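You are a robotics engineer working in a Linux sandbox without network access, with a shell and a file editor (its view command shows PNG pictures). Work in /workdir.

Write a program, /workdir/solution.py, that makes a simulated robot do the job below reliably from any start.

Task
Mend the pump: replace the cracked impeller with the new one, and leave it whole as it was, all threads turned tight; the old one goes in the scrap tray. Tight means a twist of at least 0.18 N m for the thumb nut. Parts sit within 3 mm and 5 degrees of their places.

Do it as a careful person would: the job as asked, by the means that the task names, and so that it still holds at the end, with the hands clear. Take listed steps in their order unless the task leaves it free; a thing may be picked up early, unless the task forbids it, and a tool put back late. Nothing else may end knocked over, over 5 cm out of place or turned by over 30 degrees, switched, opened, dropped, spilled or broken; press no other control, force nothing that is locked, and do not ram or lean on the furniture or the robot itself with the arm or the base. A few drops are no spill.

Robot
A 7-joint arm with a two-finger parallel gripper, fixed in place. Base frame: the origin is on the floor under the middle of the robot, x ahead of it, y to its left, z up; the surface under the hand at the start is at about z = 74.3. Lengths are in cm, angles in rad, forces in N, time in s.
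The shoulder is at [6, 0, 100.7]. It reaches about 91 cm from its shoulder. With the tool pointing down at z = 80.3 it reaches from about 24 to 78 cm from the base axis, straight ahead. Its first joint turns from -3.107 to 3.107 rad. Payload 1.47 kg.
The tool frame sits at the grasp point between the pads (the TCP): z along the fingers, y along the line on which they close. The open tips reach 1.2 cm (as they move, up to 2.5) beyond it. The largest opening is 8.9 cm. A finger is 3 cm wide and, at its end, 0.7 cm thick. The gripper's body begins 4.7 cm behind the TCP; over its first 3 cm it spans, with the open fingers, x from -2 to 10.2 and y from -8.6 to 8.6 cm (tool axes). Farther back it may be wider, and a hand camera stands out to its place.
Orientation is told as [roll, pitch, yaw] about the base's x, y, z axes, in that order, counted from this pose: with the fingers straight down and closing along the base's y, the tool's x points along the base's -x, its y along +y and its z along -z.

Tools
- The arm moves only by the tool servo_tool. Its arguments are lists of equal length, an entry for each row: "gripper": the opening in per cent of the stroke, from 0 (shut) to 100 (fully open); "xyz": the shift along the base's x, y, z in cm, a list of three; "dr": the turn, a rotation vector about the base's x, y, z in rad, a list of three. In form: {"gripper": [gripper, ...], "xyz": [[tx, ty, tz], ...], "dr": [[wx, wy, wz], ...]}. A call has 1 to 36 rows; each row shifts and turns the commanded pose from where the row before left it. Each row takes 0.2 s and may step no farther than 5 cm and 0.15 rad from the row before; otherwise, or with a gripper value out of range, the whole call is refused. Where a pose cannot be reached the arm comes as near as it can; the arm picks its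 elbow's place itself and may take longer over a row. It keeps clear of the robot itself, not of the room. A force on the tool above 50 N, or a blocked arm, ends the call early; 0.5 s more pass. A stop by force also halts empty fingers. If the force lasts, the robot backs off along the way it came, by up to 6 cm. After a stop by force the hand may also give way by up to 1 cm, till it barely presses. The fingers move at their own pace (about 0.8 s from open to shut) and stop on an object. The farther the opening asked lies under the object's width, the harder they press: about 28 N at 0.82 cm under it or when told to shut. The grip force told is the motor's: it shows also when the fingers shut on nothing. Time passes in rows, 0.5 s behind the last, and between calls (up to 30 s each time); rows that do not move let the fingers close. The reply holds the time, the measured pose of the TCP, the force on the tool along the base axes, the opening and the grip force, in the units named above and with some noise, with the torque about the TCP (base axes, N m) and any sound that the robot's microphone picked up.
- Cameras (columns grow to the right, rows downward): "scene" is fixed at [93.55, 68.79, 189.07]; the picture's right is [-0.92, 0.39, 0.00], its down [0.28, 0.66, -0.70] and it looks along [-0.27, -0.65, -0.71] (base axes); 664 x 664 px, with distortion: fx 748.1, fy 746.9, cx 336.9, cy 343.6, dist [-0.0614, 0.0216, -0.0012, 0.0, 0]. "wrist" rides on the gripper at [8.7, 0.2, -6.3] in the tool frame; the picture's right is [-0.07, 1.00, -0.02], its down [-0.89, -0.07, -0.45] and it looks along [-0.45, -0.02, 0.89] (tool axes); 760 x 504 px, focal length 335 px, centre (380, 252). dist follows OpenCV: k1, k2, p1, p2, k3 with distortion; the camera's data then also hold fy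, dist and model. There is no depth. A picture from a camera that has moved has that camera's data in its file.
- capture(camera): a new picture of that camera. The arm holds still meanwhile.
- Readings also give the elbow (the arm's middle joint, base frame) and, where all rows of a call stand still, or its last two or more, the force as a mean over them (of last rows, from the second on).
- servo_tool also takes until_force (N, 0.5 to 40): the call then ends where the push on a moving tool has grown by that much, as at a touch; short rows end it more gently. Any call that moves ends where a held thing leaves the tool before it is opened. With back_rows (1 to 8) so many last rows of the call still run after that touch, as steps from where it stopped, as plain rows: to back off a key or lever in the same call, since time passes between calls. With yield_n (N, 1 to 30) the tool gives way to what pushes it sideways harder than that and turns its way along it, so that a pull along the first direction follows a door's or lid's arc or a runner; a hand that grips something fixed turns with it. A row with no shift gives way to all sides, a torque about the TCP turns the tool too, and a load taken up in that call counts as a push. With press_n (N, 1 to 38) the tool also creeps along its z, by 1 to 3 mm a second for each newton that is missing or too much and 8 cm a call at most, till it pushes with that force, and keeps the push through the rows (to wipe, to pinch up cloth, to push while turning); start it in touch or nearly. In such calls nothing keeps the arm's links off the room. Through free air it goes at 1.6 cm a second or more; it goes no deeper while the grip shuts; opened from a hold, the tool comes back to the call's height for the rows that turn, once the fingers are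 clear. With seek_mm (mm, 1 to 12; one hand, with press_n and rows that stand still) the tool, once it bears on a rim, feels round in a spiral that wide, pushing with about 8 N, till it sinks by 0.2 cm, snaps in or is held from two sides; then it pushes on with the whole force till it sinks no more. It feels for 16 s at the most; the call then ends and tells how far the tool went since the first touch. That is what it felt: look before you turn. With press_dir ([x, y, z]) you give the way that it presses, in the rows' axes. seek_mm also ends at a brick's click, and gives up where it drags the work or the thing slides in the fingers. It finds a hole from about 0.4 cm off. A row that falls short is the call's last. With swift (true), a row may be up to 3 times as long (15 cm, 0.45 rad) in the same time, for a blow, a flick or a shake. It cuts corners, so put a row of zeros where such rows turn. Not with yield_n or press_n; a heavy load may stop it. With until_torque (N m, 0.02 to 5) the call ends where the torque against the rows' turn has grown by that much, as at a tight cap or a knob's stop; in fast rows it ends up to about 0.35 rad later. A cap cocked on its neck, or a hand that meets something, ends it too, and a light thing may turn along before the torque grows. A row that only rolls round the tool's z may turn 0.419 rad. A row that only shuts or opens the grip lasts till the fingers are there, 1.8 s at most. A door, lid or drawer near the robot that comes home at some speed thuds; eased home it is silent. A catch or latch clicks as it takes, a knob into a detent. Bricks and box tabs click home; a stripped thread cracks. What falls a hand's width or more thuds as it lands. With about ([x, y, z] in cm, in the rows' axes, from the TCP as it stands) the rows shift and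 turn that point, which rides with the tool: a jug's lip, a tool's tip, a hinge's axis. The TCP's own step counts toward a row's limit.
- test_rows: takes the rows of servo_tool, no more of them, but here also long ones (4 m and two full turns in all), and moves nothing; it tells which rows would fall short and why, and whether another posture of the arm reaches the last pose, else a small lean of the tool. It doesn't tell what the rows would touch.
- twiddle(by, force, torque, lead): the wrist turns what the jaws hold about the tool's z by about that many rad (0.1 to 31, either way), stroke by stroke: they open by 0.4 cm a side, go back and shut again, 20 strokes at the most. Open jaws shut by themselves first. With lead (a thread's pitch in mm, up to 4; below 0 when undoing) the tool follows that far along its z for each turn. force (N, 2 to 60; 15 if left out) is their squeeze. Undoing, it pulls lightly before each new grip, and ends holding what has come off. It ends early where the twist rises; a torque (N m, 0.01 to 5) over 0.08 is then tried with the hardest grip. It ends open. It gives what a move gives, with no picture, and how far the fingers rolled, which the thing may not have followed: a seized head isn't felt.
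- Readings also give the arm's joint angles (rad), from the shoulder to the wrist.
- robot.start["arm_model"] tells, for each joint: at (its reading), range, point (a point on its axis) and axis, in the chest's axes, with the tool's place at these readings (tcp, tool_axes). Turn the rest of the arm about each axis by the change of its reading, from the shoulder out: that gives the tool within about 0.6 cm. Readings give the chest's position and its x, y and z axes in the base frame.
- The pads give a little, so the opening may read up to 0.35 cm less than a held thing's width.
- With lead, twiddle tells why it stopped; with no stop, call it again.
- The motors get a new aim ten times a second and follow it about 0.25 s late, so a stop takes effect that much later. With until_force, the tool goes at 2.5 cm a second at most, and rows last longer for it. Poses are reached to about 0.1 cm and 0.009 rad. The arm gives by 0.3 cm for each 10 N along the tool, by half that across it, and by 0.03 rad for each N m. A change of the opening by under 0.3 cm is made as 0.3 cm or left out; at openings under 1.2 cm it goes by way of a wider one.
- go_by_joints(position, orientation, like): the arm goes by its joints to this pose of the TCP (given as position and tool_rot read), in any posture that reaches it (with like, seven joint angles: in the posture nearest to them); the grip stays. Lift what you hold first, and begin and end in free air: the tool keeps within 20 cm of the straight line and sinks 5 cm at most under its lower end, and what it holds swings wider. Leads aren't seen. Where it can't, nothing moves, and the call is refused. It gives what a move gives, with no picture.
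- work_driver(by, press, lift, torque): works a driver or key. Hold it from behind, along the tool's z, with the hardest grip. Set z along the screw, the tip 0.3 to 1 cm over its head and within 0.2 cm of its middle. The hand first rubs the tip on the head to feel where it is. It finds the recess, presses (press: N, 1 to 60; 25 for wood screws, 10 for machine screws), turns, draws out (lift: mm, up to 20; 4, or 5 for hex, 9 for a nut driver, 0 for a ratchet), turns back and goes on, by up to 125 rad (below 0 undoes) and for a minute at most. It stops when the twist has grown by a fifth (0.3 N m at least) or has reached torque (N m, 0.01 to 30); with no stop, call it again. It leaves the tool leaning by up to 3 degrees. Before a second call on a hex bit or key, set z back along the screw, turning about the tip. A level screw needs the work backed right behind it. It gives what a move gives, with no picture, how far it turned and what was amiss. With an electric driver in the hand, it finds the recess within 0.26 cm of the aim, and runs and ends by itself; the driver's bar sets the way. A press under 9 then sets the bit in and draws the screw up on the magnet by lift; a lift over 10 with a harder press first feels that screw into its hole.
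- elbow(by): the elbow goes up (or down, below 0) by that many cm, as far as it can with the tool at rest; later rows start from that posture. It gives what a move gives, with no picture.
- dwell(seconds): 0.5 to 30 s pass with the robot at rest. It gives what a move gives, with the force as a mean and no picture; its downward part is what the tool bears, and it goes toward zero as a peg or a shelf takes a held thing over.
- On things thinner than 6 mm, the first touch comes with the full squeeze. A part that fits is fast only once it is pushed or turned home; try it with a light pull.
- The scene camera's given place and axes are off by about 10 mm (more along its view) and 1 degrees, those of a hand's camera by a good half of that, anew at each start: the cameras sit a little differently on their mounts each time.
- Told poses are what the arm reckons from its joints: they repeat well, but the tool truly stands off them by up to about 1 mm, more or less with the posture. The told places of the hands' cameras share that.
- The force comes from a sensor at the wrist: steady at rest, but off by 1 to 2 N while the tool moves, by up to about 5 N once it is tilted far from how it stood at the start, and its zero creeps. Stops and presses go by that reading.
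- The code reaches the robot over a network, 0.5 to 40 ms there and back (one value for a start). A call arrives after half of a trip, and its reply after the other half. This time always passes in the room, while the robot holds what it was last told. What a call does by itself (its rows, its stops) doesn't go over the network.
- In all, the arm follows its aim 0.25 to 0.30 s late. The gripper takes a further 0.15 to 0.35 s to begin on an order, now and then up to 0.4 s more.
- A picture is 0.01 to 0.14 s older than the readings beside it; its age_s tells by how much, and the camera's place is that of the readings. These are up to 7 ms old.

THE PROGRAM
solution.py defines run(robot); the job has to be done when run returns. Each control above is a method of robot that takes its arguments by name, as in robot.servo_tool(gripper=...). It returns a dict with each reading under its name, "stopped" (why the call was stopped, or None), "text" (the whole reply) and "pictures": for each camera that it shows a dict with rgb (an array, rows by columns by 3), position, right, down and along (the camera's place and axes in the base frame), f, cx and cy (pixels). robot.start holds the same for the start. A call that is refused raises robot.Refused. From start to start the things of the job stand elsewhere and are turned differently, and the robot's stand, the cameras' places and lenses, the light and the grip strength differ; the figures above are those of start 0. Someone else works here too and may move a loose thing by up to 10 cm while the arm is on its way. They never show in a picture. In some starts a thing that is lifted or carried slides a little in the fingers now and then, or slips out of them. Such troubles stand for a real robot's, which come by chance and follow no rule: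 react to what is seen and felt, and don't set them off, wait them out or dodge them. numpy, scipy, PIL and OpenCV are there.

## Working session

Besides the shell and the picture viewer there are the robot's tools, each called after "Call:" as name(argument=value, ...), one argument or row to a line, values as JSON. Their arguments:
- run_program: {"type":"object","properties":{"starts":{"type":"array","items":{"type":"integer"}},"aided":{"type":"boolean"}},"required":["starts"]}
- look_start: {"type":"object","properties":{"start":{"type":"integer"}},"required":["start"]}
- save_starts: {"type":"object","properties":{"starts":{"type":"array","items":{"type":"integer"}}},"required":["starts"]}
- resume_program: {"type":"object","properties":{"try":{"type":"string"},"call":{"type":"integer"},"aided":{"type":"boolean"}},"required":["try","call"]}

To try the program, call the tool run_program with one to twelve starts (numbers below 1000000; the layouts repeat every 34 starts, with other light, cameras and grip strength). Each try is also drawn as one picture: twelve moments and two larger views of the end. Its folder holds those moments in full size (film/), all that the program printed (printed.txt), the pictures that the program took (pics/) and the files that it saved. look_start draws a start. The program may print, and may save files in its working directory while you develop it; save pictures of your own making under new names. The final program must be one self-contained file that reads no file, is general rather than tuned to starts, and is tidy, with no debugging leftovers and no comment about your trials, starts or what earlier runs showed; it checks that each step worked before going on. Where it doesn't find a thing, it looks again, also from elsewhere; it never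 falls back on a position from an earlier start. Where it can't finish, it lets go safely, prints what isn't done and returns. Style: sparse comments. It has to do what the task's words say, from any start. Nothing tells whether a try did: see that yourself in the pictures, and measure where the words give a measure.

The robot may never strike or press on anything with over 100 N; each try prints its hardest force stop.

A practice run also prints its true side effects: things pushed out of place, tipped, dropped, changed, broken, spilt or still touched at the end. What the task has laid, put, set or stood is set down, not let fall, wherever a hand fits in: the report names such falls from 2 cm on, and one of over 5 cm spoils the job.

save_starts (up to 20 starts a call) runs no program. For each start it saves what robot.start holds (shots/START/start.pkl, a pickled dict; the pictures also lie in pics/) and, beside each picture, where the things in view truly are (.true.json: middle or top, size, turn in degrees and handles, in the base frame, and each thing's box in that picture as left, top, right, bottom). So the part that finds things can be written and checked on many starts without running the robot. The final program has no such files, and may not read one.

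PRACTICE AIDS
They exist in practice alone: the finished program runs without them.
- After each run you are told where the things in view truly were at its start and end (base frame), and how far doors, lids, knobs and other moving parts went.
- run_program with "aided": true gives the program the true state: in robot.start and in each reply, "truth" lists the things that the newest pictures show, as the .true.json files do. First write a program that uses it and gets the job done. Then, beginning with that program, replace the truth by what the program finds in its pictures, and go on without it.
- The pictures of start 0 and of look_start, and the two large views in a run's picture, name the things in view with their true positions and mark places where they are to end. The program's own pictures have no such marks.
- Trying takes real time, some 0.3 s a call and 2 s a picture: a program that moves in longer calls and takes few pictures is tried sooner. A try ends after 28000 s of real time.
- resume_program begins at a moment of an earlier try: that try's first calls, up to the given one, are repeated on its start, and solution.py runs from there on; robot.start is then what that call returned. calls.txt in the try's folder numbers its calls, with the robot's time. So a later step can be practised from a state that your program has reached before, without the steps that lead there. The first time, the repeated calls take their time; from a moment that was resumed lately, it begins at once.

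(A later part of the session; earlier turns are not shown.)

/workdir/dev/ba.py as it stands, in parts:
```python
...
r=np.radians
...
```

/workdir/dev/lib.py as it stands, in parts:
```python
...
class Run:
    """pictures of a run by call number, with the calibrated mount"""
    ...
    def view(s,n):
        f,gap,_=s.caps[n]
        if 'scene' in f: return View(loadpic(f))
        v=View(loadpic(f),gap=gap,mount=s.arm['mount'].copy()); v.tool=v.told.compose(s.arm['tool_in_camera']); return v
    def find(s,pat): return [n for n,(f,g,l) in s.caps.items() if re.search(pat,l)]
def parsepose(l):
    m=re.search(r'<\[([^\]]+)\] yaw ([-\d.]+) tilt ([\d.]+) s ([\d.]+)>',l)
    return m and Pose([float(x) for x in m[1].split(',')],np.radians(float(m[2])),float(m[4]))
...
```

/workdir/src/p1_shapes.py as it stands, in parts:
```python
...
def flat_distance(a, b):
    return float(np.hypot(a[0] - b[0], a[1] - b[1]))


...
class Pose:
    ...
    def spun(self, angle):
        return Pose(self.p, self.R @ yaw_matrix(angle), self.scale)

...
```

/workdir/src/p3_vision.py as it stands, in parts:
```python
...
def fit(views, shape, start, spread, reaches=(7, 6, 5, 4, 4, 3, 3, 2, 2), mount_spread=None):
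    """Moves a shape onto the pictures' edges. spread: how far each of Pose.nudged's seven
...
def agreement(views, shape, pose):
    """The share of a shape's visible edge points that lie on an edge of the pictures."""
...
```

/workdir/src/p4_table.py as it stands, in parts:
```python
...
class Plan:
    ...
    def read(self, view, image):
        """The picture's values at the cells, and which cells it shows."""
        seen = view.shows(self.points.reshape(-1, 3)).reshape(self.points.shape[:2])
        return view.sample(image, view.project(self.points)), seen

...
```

```bash
cd /workdir; cat dev/build.sh; echo ------; cat dev/tail.py; echo ------; cat dev/x1.py; echo ------; cat dev/x3.py; echo -----; cat dev/lib.py; echo -----; cat dev/tools.py; echo ----; cat dev/short.sh; echo ----; cat dev/t10.py; ls runs | tail -20; ls runs/$(ls runs | tail -1)
```

```text
#!/bin/bash
# build.sh tail-file [state-file]
cd /workdir
cat src/p[1-6]*.py dev/tail.py > solution.py
if [ -n "$2" ]; then echo "BLOB='$(base64 -w0 $2)'; CALL=$(basename $2 .bin | cut -d_ -f2)" >> solution.py; fi
cat $1 >> solution.py
(cd /tmp && python -c "import runpy; runpy.run_path('/workdir/solution.py')")
------
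import pickle,time,sys,traceback,base64
LOG=open('log.txt','w',buffering=1)
def log(*a): print(*a,file=LOG)
SKIP=('t','position','tool_rot','wrist_force','ft_torque','finger_gap','gripper_force','joint angles','elbow','chest position','chest axes',"joints allow a turn about the tool's z of",'mean force','stops so far')
class Spy:
    def __init__(s,r): s.r=r; s.start=r.start; s.Refused=r.Refused; s.n=0
    def __getattr__(s,name):
        def f(**k):
            l=getattr(s.r,name)(**k); s.n+=1
            if name=='capture': log('  #%d capture'%s.n); return l
            if 'position' not in l: log('  #%d'%s.n,name,l['text']); return l
            o={a[-6:]:np.round(b,2).tolist() for a,b in k.items() if a not in('gripper','xyz','dr','like','orientation')}
            d=np.round(np.r_[np.sum(k['xyz'],0),np.sum(k['dr'],0)[2]],2).tolist() if 'xyz' in k else ''
            log('  #%d'%s.n,name[:5],len(k.get('xyz',[])),d,o or '','t',l['t'],'p',l['position'],'r',l['tool_rot'],'F',l['wrist_force'],'T',l['ft_torque'][2],'gap',l['finger_gap'],l['gripper_force'],'q3,7',l['joint angles'][2],l['joint angles'][6],[x[:60] for x in l['text'].split('\n') if x.split(':')[0] not in SKIP] or '')
            return l
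        return f
Pose.__repr__=lambda s:'<%s yaw %.1f tilt %.1f s %.3f>'%(s.p.round(2).tolist(),np.degrees(s.yaw),np.degrees(s.tilt),s.scale)
Part.__repr__=lambda s:s.name
def enc(x,parts):
    if isinstance(x,Pose): return ('P',x.p,x.R,x.scale)
    if isinstance(x,Part): return ('T',parts.index(x))
    if isinstance(x,dict): return ('D',[(enc(k,parts),enc(v,parts)) for k,v in x.items()])
    if isinstance(x,(list,tuple,set)): return ('L',type(x).__name__,[enc(v,parts) for v in x])
    return ('V',x)
def dec(x,parts):
    if x[0]=='P': return Pose(*x[1:])
    if x[0]=='T': return parts[x[1]]
    if x[0]=='D': return {dec(k,parts):dec(v,parts) for k,v in x[1]}
    if x[0]=='L': return dict(list=list,tuple=tuple,set=set)[x[1]](dec(v,parts) for v in x[2])
    return x[1]
def partsof(j): return j.covers+[j.old,j.new,j.whole]
def dump(j):
    P=partsof(j); keep=lambda o,skip:enc({k:v for k,v in vars(o).items() if k not in skip and not isinstance(v,Shape)},P)
    st=dict(job=keep(j,('robot','arm')),arm=keep(j.arm,('robot','reading')),parts=[keep(p,()) for p in P])
    import zlib; open('state_%d.bin'%j.robot.n,'wb').write(zlib.compress(pickle.dumps(st)))
def restore(robot,blob,n):
    import zlib; st=pickle.loads(zlib.decompress(base64.b64decode(blob))); spy=Spy(robot); spy.n=n
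    if 'position' not in spy.start: spy.start=spy.dwell(seconds=0.5)
    spy.start=dict(spy.start,pictures={'wrist':dict(rgb=np.zeros((9,9,3)),position=[0,0,0],right=[1,0,0],down=[0,1,0],along=[0,0,1],f=1,cx=1,cy=1)})
    j=Job(spy); P=partsof(j); vars(j).update(dec(st['job'],P)); vars(j.arm).update(dec(st['arm'],P))
    for p,s in zip(P,st['parts']): vars(p).update(dec(s,P))
    return j
def trace(name):
    f=getattr(Job,name)
    def g(self,*a,**k):
        sh=lambda x:x.round(2).tolist() if isinstance(x,np.ndarray) else round(x,2) if isinstance(x,float) else '' if isinstance(x,View) else x
        if name not in QUIET: log('>',name,*[sh(x) for x in a],'@',self.robot.n)
        if name in SAVE: dump(self)
        r=f(self,*a,**k)
        if name in ('seek','choose_spot'): log('<',name,*[sh(x) for x in a],'=',r,'%.2f'%agreement([a[0]],a[1].shape,r) if name=='seek' and r else '',np.round(colour_of(a[0],a[1],r),2) if name=='seek' and r else '')
        if name=='check_grip': log('< grip',a[0],r,'in hand',Pose([0,0,0],TOOL_DOWN).compose(a[0].in_hand))
        if name=='survey': log('< survey',self.pump,self.arm.mount.round(3),'tray',self.tray,'new',self.new.pose); pickle.dump((self.bare,self.pump.p,self.pump.yaw,[(p.name,s) for p,s in self.spots.items()]),open('bare.pkl','wb'))
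        return r
    setattr(Job,name,g)
QUIET=('seek','choose_spot','check_grip')
SAVE=('unscrew','park','lift_off','pull_impeller','scrap','fetch','insert','start_nut','tighten','press_home','inspect','locate')
for _n in SAVE+QUIET+('survey',):
    if hasattr(Job,_n): trace(_n)
------
def run(robot):
    job=Job(Spy(robot))
    try: job.run(); dump(job)
    except Trouble as e: print('TROUBLE',e); dump(job)
------
import json
def run(robot):
    job=Job(Spy(robot)); arm=job.arm; job.survey()
    rng=np.random.default_rng(int(abs(job.pump.p[0])*1000)); drops=[]
    def drop(part):
        p,yaw=job.spots[job.housing if part is not job.strainer else part]
        if part in (job.old,job.new): p=job.spots[job.nuts[0]][0]+(0 if part is job.old else 6)*unit(job.spots[job.strainer][0]-job.spots[job.nuts[0]][0])
        job.travel(p,yaw)
        t=arm.tool; arm.move(Pose(t.p,turn(heading(rng.uniform(0,6.3))*rng.uniform(0.03,0.3))@t.R))
        arm.jaws(8.8); job.robot.dwell(seconds=2); drops.append((part.name,p.tolist()))
    try:
        for nut in job.nuts: job.unscrew(nut); drop(nut)
        job.fetch(job.new); drop(job.new); job.new.pose=None
        for part in (job.strainer,job.housing): job.lift_off(part); drop(part)
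        job.pull_impeller(); drop(job.old)
    except Trouble as e: print('TROUBLE',e)
    dump(job); arm.jaws(0); log('LOOKS')
    for v in job.lookouts(None): log('lookout')
    T={}
    p=job.spots[job.housing][0]
    for roll in (-2.1,0,2.1):
        job.travel(p,arm.yaw_at(p,roll),job.table+30)
        for t in job.robot.capture(camera='wrist')['truth']:
            if 'centre' in t: T[t['name'],tuple(np.round(t['centre']))]=t
        log('round')
    for t in job.robot.capture(camera='scene')['truth']:
        if 'centre' in t: T[t['name'],tuple(np.round(t['centre']))]=t
    out=[]
    for t in T.values():
        c=np.array(t['centre']); out.append(t)
        if not any(k in t['name'] for k in ('nut','impeller','strainer','housing')) or 'goal' in t['name']: continue
        if c[2]<job.table-2 or flat_distance(c,arm.shoulder)>76: continue
        yaw=job.roomy_yaws(c,job.work_yaw+np.arange(12)*np.pi/6)[0]
        try:
            job.travel(c,yaw); arm.look(); log('high',t['name'],t['centre'])
            if job.pump_distance(c)>5.5 and flat_distance(c,arm.shoulder)<68:
                arm.jaws(5); arm.move(arm.pointing_down(at_height(c,job.table+(5.2 if 'nut' in t['name'] else 9)),yaw),until_force=4); arm.look(); log('close',t['name'],t['centre'])
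        except (robot.Refused,Trouble) as e: log('refused')
    json.dump(dict(things=out,drops=drops),open('rest.json','w'),default=lambda x:np.asarray(x).tolist()); job.rise_clear(); dump(job)
-----
import glob
for f in sorted(glob.glob('src/p[1-5]*.py'))+['dev/tools.py']: exec(open(f).read())
import time,re
Pose.__repr__=lambda s:'<%s yaw %.1f tilt %.1f s %.3f>'%(s.p.round(2).tolist(),np.degrees(s.yaw),np.degrees(s.tilt),s.scale)
def truth(s):
    T={}
    for c in ('scene','wrist'):
        for t in json.load(open(f'shots/{s}/pics/000_{c}.true.json'))['things']:
            if 'centre' in t: T.setdefault(t['name'],t)
    return T
def truepump(s):
    T=truth(s%34); tp=T['pump strainer']
    return Pose(at_height(tp['centre'],T['new impeller']['foot_top_z'][0]),np.radians(tp['yaw']),tp['size'][0]/15.06)
def startviews(s):
    d=pickle.load(open(f'shots/{s}/start.pkl','rb'))
    tool=Pose(d['position'],Rotation.from_euler('xyz',d['tool_rot']).as_matrix()@TOOL_DOWN)
    return View(d['pictures']['wrist'],tool,d['finger_gap']),View(d['pictures']['scene']),d
def runviews(run,s):
    w,_,_=startviews(s); tic=w.told.inverse().compose(w.tool); mount=np.zeros(6); out=[]
    for f in sorted(glob.glob(f'runs/{run:03d}_start{s}/pics/*_wrist.png')):
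        if '000_' in f: continue
        v=View(loadpic(f),mount=mount); v.tool=v.told.compose(tic); out.append(v)
    return out
nuts=[make_nut(k) for k in (-1,1)]; strainer=make_strainer(); housing=make_housing(); imp=make_impeller('i'); pump=make_pump(nuts+[strainer,housing])
import zlib
def dec(x):
    if x[0]=='P': return Pose(*x[1:])
    if x[0]=='T': return x[1]
    if x[0]=='D': return {dec(k):dec(v) for k,v in x[1]}
    if x[0]=='L': return [dec(v) for v in x[2]]
    return x[1]
class Run:
    """pictures of a run by call number, with the calibrated mount"""
    def __init__(s,run,start):
        s.dir=d=f'runs/{run:03d}_start{start}'; s.start=start
        fs=sorted(glob.glob(d+'/state_*.bin'),key=lambda f:int(re.findall(r'_(\d+)\.bin',f)[0]))
        st=pickle.loads(zlib.decompress(open(fs[-1],'rb').read())); s.job=dec(st['job']); s.arm=dec(st['arm']); s.parts=[dec(p) for p in st['parts']]
        s.pump=s.job['pump']; s.lines=open(d+'/log.txt').read().split('\n')
        pics=sorted((f for f in glob.glob(d+'/pics/*.png') if '/000_' not in f),key=lambda f:int(f.split('/')[-1].split('_')[0])); s.caps={}; gap=8.88; k=0
        for i,l in enumerate(s.lines):
            m=re.search(r' gap ([\d.]+)',l)
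            if m: gap=float(m[1])
            m=re.match(r'  #(\d+) capture',l)
            if m and k<len(pics): s.caps[int(m[1])]=(pics[k],gap,s.lines[i+1]); k+=1
    def view(s,n):
        f,gap,_=s.caps[n]
        if 'scene' in f: return View(loadpic(f))
        v=View(loadpic(f),gap=gap,mount=s.arm['mount'].copy()); v.tool=v.told.compose(s.arm['tool_in_camera']); return v
    def find(s,pat): return [n for n,(f,g,l) in s.caps.items() if re.search(pat,l)]
def parsepose(l):
    m=re.search(r'<\[([^\]]+)\] yaw ([-\d.]+) tilt ([\d.]+) s ([\d.]+)>',l)
    return m and Pose([float(x) for x in m[1].split(',')],np.radians(float(m[2])),float(m[4]))
HANDF=Pose([0,0,0],TOOL_DOWN)
-----
import json,glob,sys,os,pickle
from PIL import Image
def loadpic(path):
    d=json.load(open(path[:-4]+'.json')); d['rgb']=np.array(Image.open(path).convert('RGB')); return d
def draw(view,shape,pose,sc=2,crop=True,img=None,pad=15):
    e=Edges(view,shape,pose); off,cl=e.match(2)
    im=cv2.resize(view.rgb,None,fx=sc,fy=sc,interpolation=cv2.INTER_CUBIC) if img is None else img
    for p,o,c in zip(e.px,off,cl):
        good=c*np.exp(-0.5*(o/0.9)**2)
        q=np.round((p+0.5)*sc-0.5).astype(int); cv2.circle(im,tuple(int(x) for x in q),1,(0,255,0) if good>0.5 else (255,0,0),-1)
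    if crop and len(e.px):
        lo=np.maximum(e.px.min(0)-pad,0)*sc; hi=(e.px.max(0)+pad)*sc
        im=im[int(lo[1]):int(hi[1]),int(lo[0]):int(hi[0])]
    return im
def sheet(ims,out,cols=3,cell=600,labels=None):
    W=np.zeros((cell*((len(ims)+cols-1)//cols),cell*cols,3),np.uint8)
    for i,im in enumerate(ims):
        k=cell/max(im.shape[:2]); im=cv2.resize(im,(max(1,int(im.shape[1]*k)),max(1,int(im.shape[0]*k))),interpolation=cv2.INTER_AREA if k<1 else cv2.INTER_CUBIC)
        if labels: cv2.putText(im,str(labels[i]),(3,14),0,0.5,(255,0,255),1)
        W[(i//cols)*cell:(i//cols)*cell+im.shape[0],(i%cols)*cell:(i%cols)*cell+im.shape[1]]=im
    Image.fromarray(W).save(out)
----
#!/bin/bash
sed -E 's/ r \[[^]]*\]//; s/ q3,7 [-0-9.]+ [-0-9.]+//; s/ t [0-9.]+//; s/servo //; s/stopped in row ([0-9]+): the (force on the tool|torque)[^]]*/ST\1/; s/(gap [0-9.]+) [0-9.]+/\1/; s/, /,/g; s/ +/ /g' | cut -c1-${1:-170}
----
# reference poses of the dropped parts in run 21, from all views together
exec(open('dev/lib.py').read())
from multiprocessing import Pool
def one(s):
    r=Run(21,s); ns=r.find('^(lookout|round)'); V=[r.view(n) for n in ns]; plan=Plan(r.pump); on=plan.clearance(~r.job['bare'])<5; out=[]
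    S=[r.view(n) for n in list(r.caps)[:8]]
    for part in (nuts[0],imp,strainer,housing):
        C=[]
        for v in V[-3:]+V[:1]:
            for st in part.stances:
                def allowed(p): 
                    ok=plan.lookup(on,p)
                    if part in (nuts[0],imp): ok&=colours(v,p)[:,1]+0.5*colours(v,p)[:,0]>0.3
                    return ok
                for p in search(v,st,r.pump.p,50,(r.pump.scale,),5,allowed=allowed):
                    p=fit([v],st.shape,p,[1,1,0.1,0,0,0.2*bool(st.period),0])
                    if agreement([v],st.shape,p)<0.5: continue
                    W=[w for w in V if not pump.shape.hides(r.pump.to_local([p.p+UP]),r.pump.to_local(w.camera().p))[0]] or V
                    p=fit(W,st.shape,p,[1,1,0.1,0,0,0.2*bool(st.period),0],(3,2,2)); C.append((agreement(W,st.shape,p),part.stances.index(st),p))
        K=[]
        for c in sorted(C,key=lambda c:-c[0]):
            if all(flat_distance(c[2].p,k[2].p)>2 for k in K): K.append(c)
        for a,i,p in K[:2 if part in (nuts[0],imp) else 1]:
            if a>0.5: out.append((part.name,a,i,p.p,p.yaw))
    return out
SS=(0,2,4,8,9,11,12,14,16,17,18,25)
t=time.time()
with Pool() as P: R=dict(zip(SS,P.map(one,SS)))
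pickle.dump(R,open('dev/rest21.pkl','wb'))
for s in SS: print(s,' | '.join('%s%d %.2f (%.0f,%.0f)'%(n[:1],i,a,*p[:2]) for n,a,i,p,y in R[s]))
print(time.time()-t)
020_start14
020_start15
020_start16
020_start17
020_start18
020_start3
020_start5
020_start7
021_start0
021_start11
021_start12
021_start14
021_start16
021_start17
021_start18
021_start2
021_start25
021_start4
021_start8
021_start9
bare.pkl
calls.txt
film
film.png
log.txt
pics
printed.txt
rest.json
solution.py
state_164.bin
state_183.bin
state_198.bin
state_20.bin
state_213.bin
state_239.bin
state_289.bin
state_89.bin
```

```bash
cd /workdir; grep -B3 -h "^tight" runs/020_start12/log.txt | cut -c1-330 | head -24; grep -h "^tight" runs/020_start*/log.txt | tr '\n' ' '; echo; grep -h -E "^(touch|insert|pressed) new" runs/020_start*/log.txt | cut -c1-60 | tr '\n' ';'; nproc
```

```text
  #383 servo 5 [0.0, 0.0, -0.03, 1.99]  t 707.6 p [37.51, -46.62, 92.09] r [-0.005, 0.009, -2.614] F [0.0, 0.4, -0.1] T 0.0 gap 3.84 0.0 q3,7 0.024 -1.506 
  #384 servo 1 [0.0, 0.0, 0.0, 0.0]  t 708.9 p [37.48, -46.7, 92.12] r [-0.004, 0.007, -2.613] F [-0.2, 0.9, 0.2] T 0.01 gap 2.75 27.7 q3,7 0.023 -1.508 
  #385 servo 35 [0.0, 0.0, 0.0, -3.4] {'torque': 0.27} t 710.0 p [37.43, -46.72, 92.11] r [-0.004, 0.007, -2.74] F [-1.1, 0.9, 0.1] T -0.14 gap 2.72 27.6 q3,7 0.002 -1.386 ['stopped in row 3: the torque grew by the amount asked; the c']
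tight True 0.12
--
  #387 servo 1 [0.0, 0.0, -0.01, 0.11]  t 711.8 p [37.45, -46.7, 92.12] r [-0.004, 0.007, -2.619] F [-0.2, 0.3, 0.3] T 0.0 gap 3.84 0.1 q3,7 0.017 -1.503 
  #388 servo 1 [0.0, 0.0, 0.0, 0.0]  t 713.1 p [37.45, -46.71, 92.12] r [-0.002, 0.007, -2.621] F [0.8, -0.8, 0.3] T -0.01 gap 2.75 27.7 q3,7 0.017 -1.501 
  #389 servo 35 [0.0, 0.0, 0.0, -3.4] {'torque': 0.27} t 714.2 p [37.43, -46.72, 92.12] r [0.0, 0.007, -2.745] F [1.0, 0.4, 0.2] T -0.24 gap 2.72 27.4 q3,7 -0.003 -1.381 ['stopped in row 3: the torque grew by the amount asked; the c']
tight True 0.12
--
  #391 servo 1 [0.0, 0.0, -0.02, 0.12]  t 716.0 p [37.4, -46.75, 92.11] r [0.0, 0.007, -2.62] F [0.1, 0.3, 0.2] T -0.01 gap 3.84 0.1 q3,7 0.012 -1.504 
  #392 servo 1 [0.0, 0.0, 0.0, 0.0]  t 717.1 p [37.4, -46.76, 92.11] r [0.0, 0.007, -2.62] F [0.7, -0.8, 0.2] T 0.04 gap 2.75 27.8 q3,7 0.012 -1.504 
  #393 servo 35 [0.0, 0.0, 0.0, -3.4] {'torque': 0.27} t 718.2 p [37.45, -46.72, 92.11] r [-0.002, 0.007, -2.775] F [-1.1, 1.1, 0.2] T -0.15 gap 2.72 28.0 q3,7 -0.012 -1.354 ['stopped in row 3: the torque grew by the amount asked; the c']
tight True 0.16
--
  #454 servo 4 [0.0, 0.0, -0.02, 1.59]  t 862.5 p [25.56, -53.66, 92.1] r [0.005, -0.002, -2.864] F [0.0, -0.4, 0.5] T 0.01 gap 3.88 0.2 q3,7 -0.155 -1.539 
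  #455 servo 1 [0.0, 0.0, 0.0, 0.0]  t 863.8 p [25.54, -53.63, 92.1] r [0.002, -0.002, -2.862] F [-0.5, 1.5, 0.5] T 0.03 gap 2.75 27.9 q3,7 -0.157 -1.541 
  #456 servo 35 [0.0, 0.0, 0.0, -3.4] {'torque': 0.27} t 865.3 p [25.54, -53.63, 92.09] r [0.002, -0.002, 3.086] F [0.4, -0.3, 0.2] T -0.1 gap 2.75 27.6 q3,7 -0.208 -1.22 ['stopped in row 5: the torque grew by the amount asked; the c']
tight True 0.33
--
  #458 servo 1 [0.0, 0.0, -0.01, 0.33]  t 867.1 p [25.57, -53.6, 92.08] r [0.002, -0.001, -2.859] F [0.2, -0.5, 0.2] T 0.0 gap 3.88 0.2 q3,7 -0.161 -1.546 
  #459 servo 1 [0.0, 0.0, 0.0, 0.0]  t 868.5 p [25.56, -53.62, 92.08] r [0.002, -0.001, -2.859] F [0.4, -1.2, 0.5] T -0.03 gap 2.79 27.9 q3,7 -0.161 -1.546 
  #460 servo 35 [0.0, 0.0, 0.0, -3.4] {'torque': 0.27} t 870.2 p [25.6, -53.61, 92.02] r [0.002, 0.0, -3.084] F [0.8, -0.4, 0.3] T -0.14 gap 2.72 28.2 q3,7 -0.194 -1.332 ['stopped in row 3: the torque grew by the amount asked; the c']
tight True 0.22
tight True 0.14 tight True 0.15 tight True 0.19 tight True 0.26 tight True 0.3 tight True 0.33 tight True 0.12 tight True 0.12 tight True 0.16 tight True 0.33 tight True 0.22 tight True 0.23 tight True 0.26 tight True 0.27 tight True 0.28 tight True 0.51 tight True 0.04 tight True 0.06 tight True 0.24 tight True 0.24 tight True 0.24 tight True 0.07 tight True 0.12 tight True 0.16 tight True 0.33 tight True 0.36 tight True 0.4 tight True 0.44 tight True 0.03 tight True 0.04 tight True 0.27 tight True 0.29 tight True 0.33 tight True 0.05 tight True 0.04 tight True 0.04 tight True 0.05 tight True 0.11 tight True 0.12 tight True 0.52 tight True 0.06 tight True 0.08 tight True 0.29 tight True 0.3 tight True 0.33 tight True 0.25 tight True 0.26 tight True 0.29 
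touch new impeller 1.0 entry 1.58 [-0. -0.];insert new impeller 0.05;pressed new impeller 0.09;touch new impeller 1.35 entry 1.75 [ 0.02 -0.05];insert new impeller 0.0;pressed new impeller -0.04;touch new impeller 1.31 entry 1.6 [ 0.02 -0.06];insert new impeller 0.06;pressed new impeller 0.0;touch new impeller 1.38 entry 1.72 [ 0.02 -0.01];insert new impeller 0.06;pressed new impeller -0.07;touch new impeller 1.39 entry 1.72 [0.01 0.07];insert new impeller 0.1;pressed new impeller -0.04;touch new impeller 1.32 entry 1.72 [-0.01 -0.03];insert new impeller 0.05;pressed new impeller -0.06;touch new impeller 1.36 entry 1.61 [ 0.02 -0.06];insert new impeller 0.69;pressed new impeller 0.0;touch new impeller 1.21 entry 1.55 [-0.05 -0.01];insert new impeller 0.07;pressed new impeller -0.05;touch new impeller 1.39 entry 1.66 [0.05 0.04];insert new impeller 0.65;pressed new impeller -0.02;2
```

```bash
cd /workdir; cat > dev/t11.py <<'EOF'
# bore alias margins, overhead against hover views
exec(open('dev/lib.py').read())
for s in (0,1,3,5,7,10,11,12,13,14,15,16,17,18):
    try: r=Run(20,s)
    except Exception as e: continue
    ns=list(r.caps); out=[]
    for name in ('cracked','new'):
        hits=[n for n in r.find('< seek +%s impeller'%name) if n>30 and parsepose(r.caps[n][2])]
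        if not hits: continue
        n=hits[0] if name=='cracked' else hits[2] if len(hits)>2 else None
        if n is None: continue
        pose=parsepose(r.caps[n][2]); st=imp.upright
        for m in (ns[ns.index(n)-1],n):
            v=r.view(m); p=fit([v],st.shape,pose,[1,1,0.02,0,0,0.2,0])
            out.append('%s %.2f d%.2f %s'%(name[0],agreement([v],st.shape,p),flat_distance(p.p,pose.p),np.round([agreement([v],st.detail,p.spun(a)) for a in st.aliases],2)))
    print(s,' | '.join(out))
EOF
python dev/t11.py
```

```text
3 c 0.86 d0.04 [0.96 0.43 0.48] | c 0.83 d0.00 [0.96 0.41 0.42] | n 0.88 d0.09 [0.96 0.47 0.38] | n 0.84 d0.01 [0.96 0.39 0.42]
5 c 0.85 d0.01 [0.94 0.44 0.49] | c 0.88 d0.00 [0.9  0.52 0.38] | n 0.88 d0.04 [0.92 0.44 0.48] | n 0.89 d0.00 [0.93 0.38 0.46]
7 c 0.82 d0.08 [0.98 0.47 0.47] | c 0.82 d0.00 [0.96 0.42 0.4 ] | n 0.85 d0.10 [0.9  0.47 0.39] | n 0.86 d0.00 [0.95 0.42 0.37]
10 c 0.89 d0.01 [0.99 0.47 0.43] | c 0.86 d0.00 [0.94 0.39 0.43] | n 0.84 d0.04 [0.99 0.41 0.44] | n 0.85 d0.00 [0.98 0.44 0.41]
11 c 0.90 d0.03 [0.95 0.41 0.52] | c 0.83 d0.00 [0.97 0.5  0.4 ]
12 c 0.86 d0.01 [0.97 0.46 0.36] | c 0.80 d0.01 [0.98 0.42 0.38] | n 0.88 d0.04 [0.95 0.4  0.42] | n 0.80 d0.00 [0.98 0.41 0.44]
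13 
14 c 0.85 d0.05 [0.97 0.47 0.5 ] | c 0.85 d0.00 [0.96 0.4  0.44] | n 0.84 d0.12 [0.97 0.4  0.43] | n 0.80 d0.01 [0.92 0.39 0.46]
15 c 0.82 d0.03 [0.96 0.44 0.43] | c 0.84 d0.00 [0.97 0.4  0.42]
16 c 0.87 d0.04 [0.98 0.39 0.37] | c 0.83 d0.00 [0.96 0.46 0.39] | n 0.83 d0.02 [0.96 0.43 0.35] | n 0.77 d0.01 [0.97 0.38 0.47]
17 c 0.88 d0.04 [0.97 0.45 0.43] | c 0.88 d0.00 [0.92 0.39 0.42] | n 0.89 d0.08 [0.99 0.39 0.33] | n 0.84 d0.00 [0.98 0.4  0.5 ]
18 c 0.87 d0.02 [0.92 0.45 0.46] | c 0.85 d0.00 [0.89 0.4  0.38] | n 0.88 d0.04 [0.94 0.42 0.34] | n 0.87 d0.00 [0.93 0.24 0.36]
```

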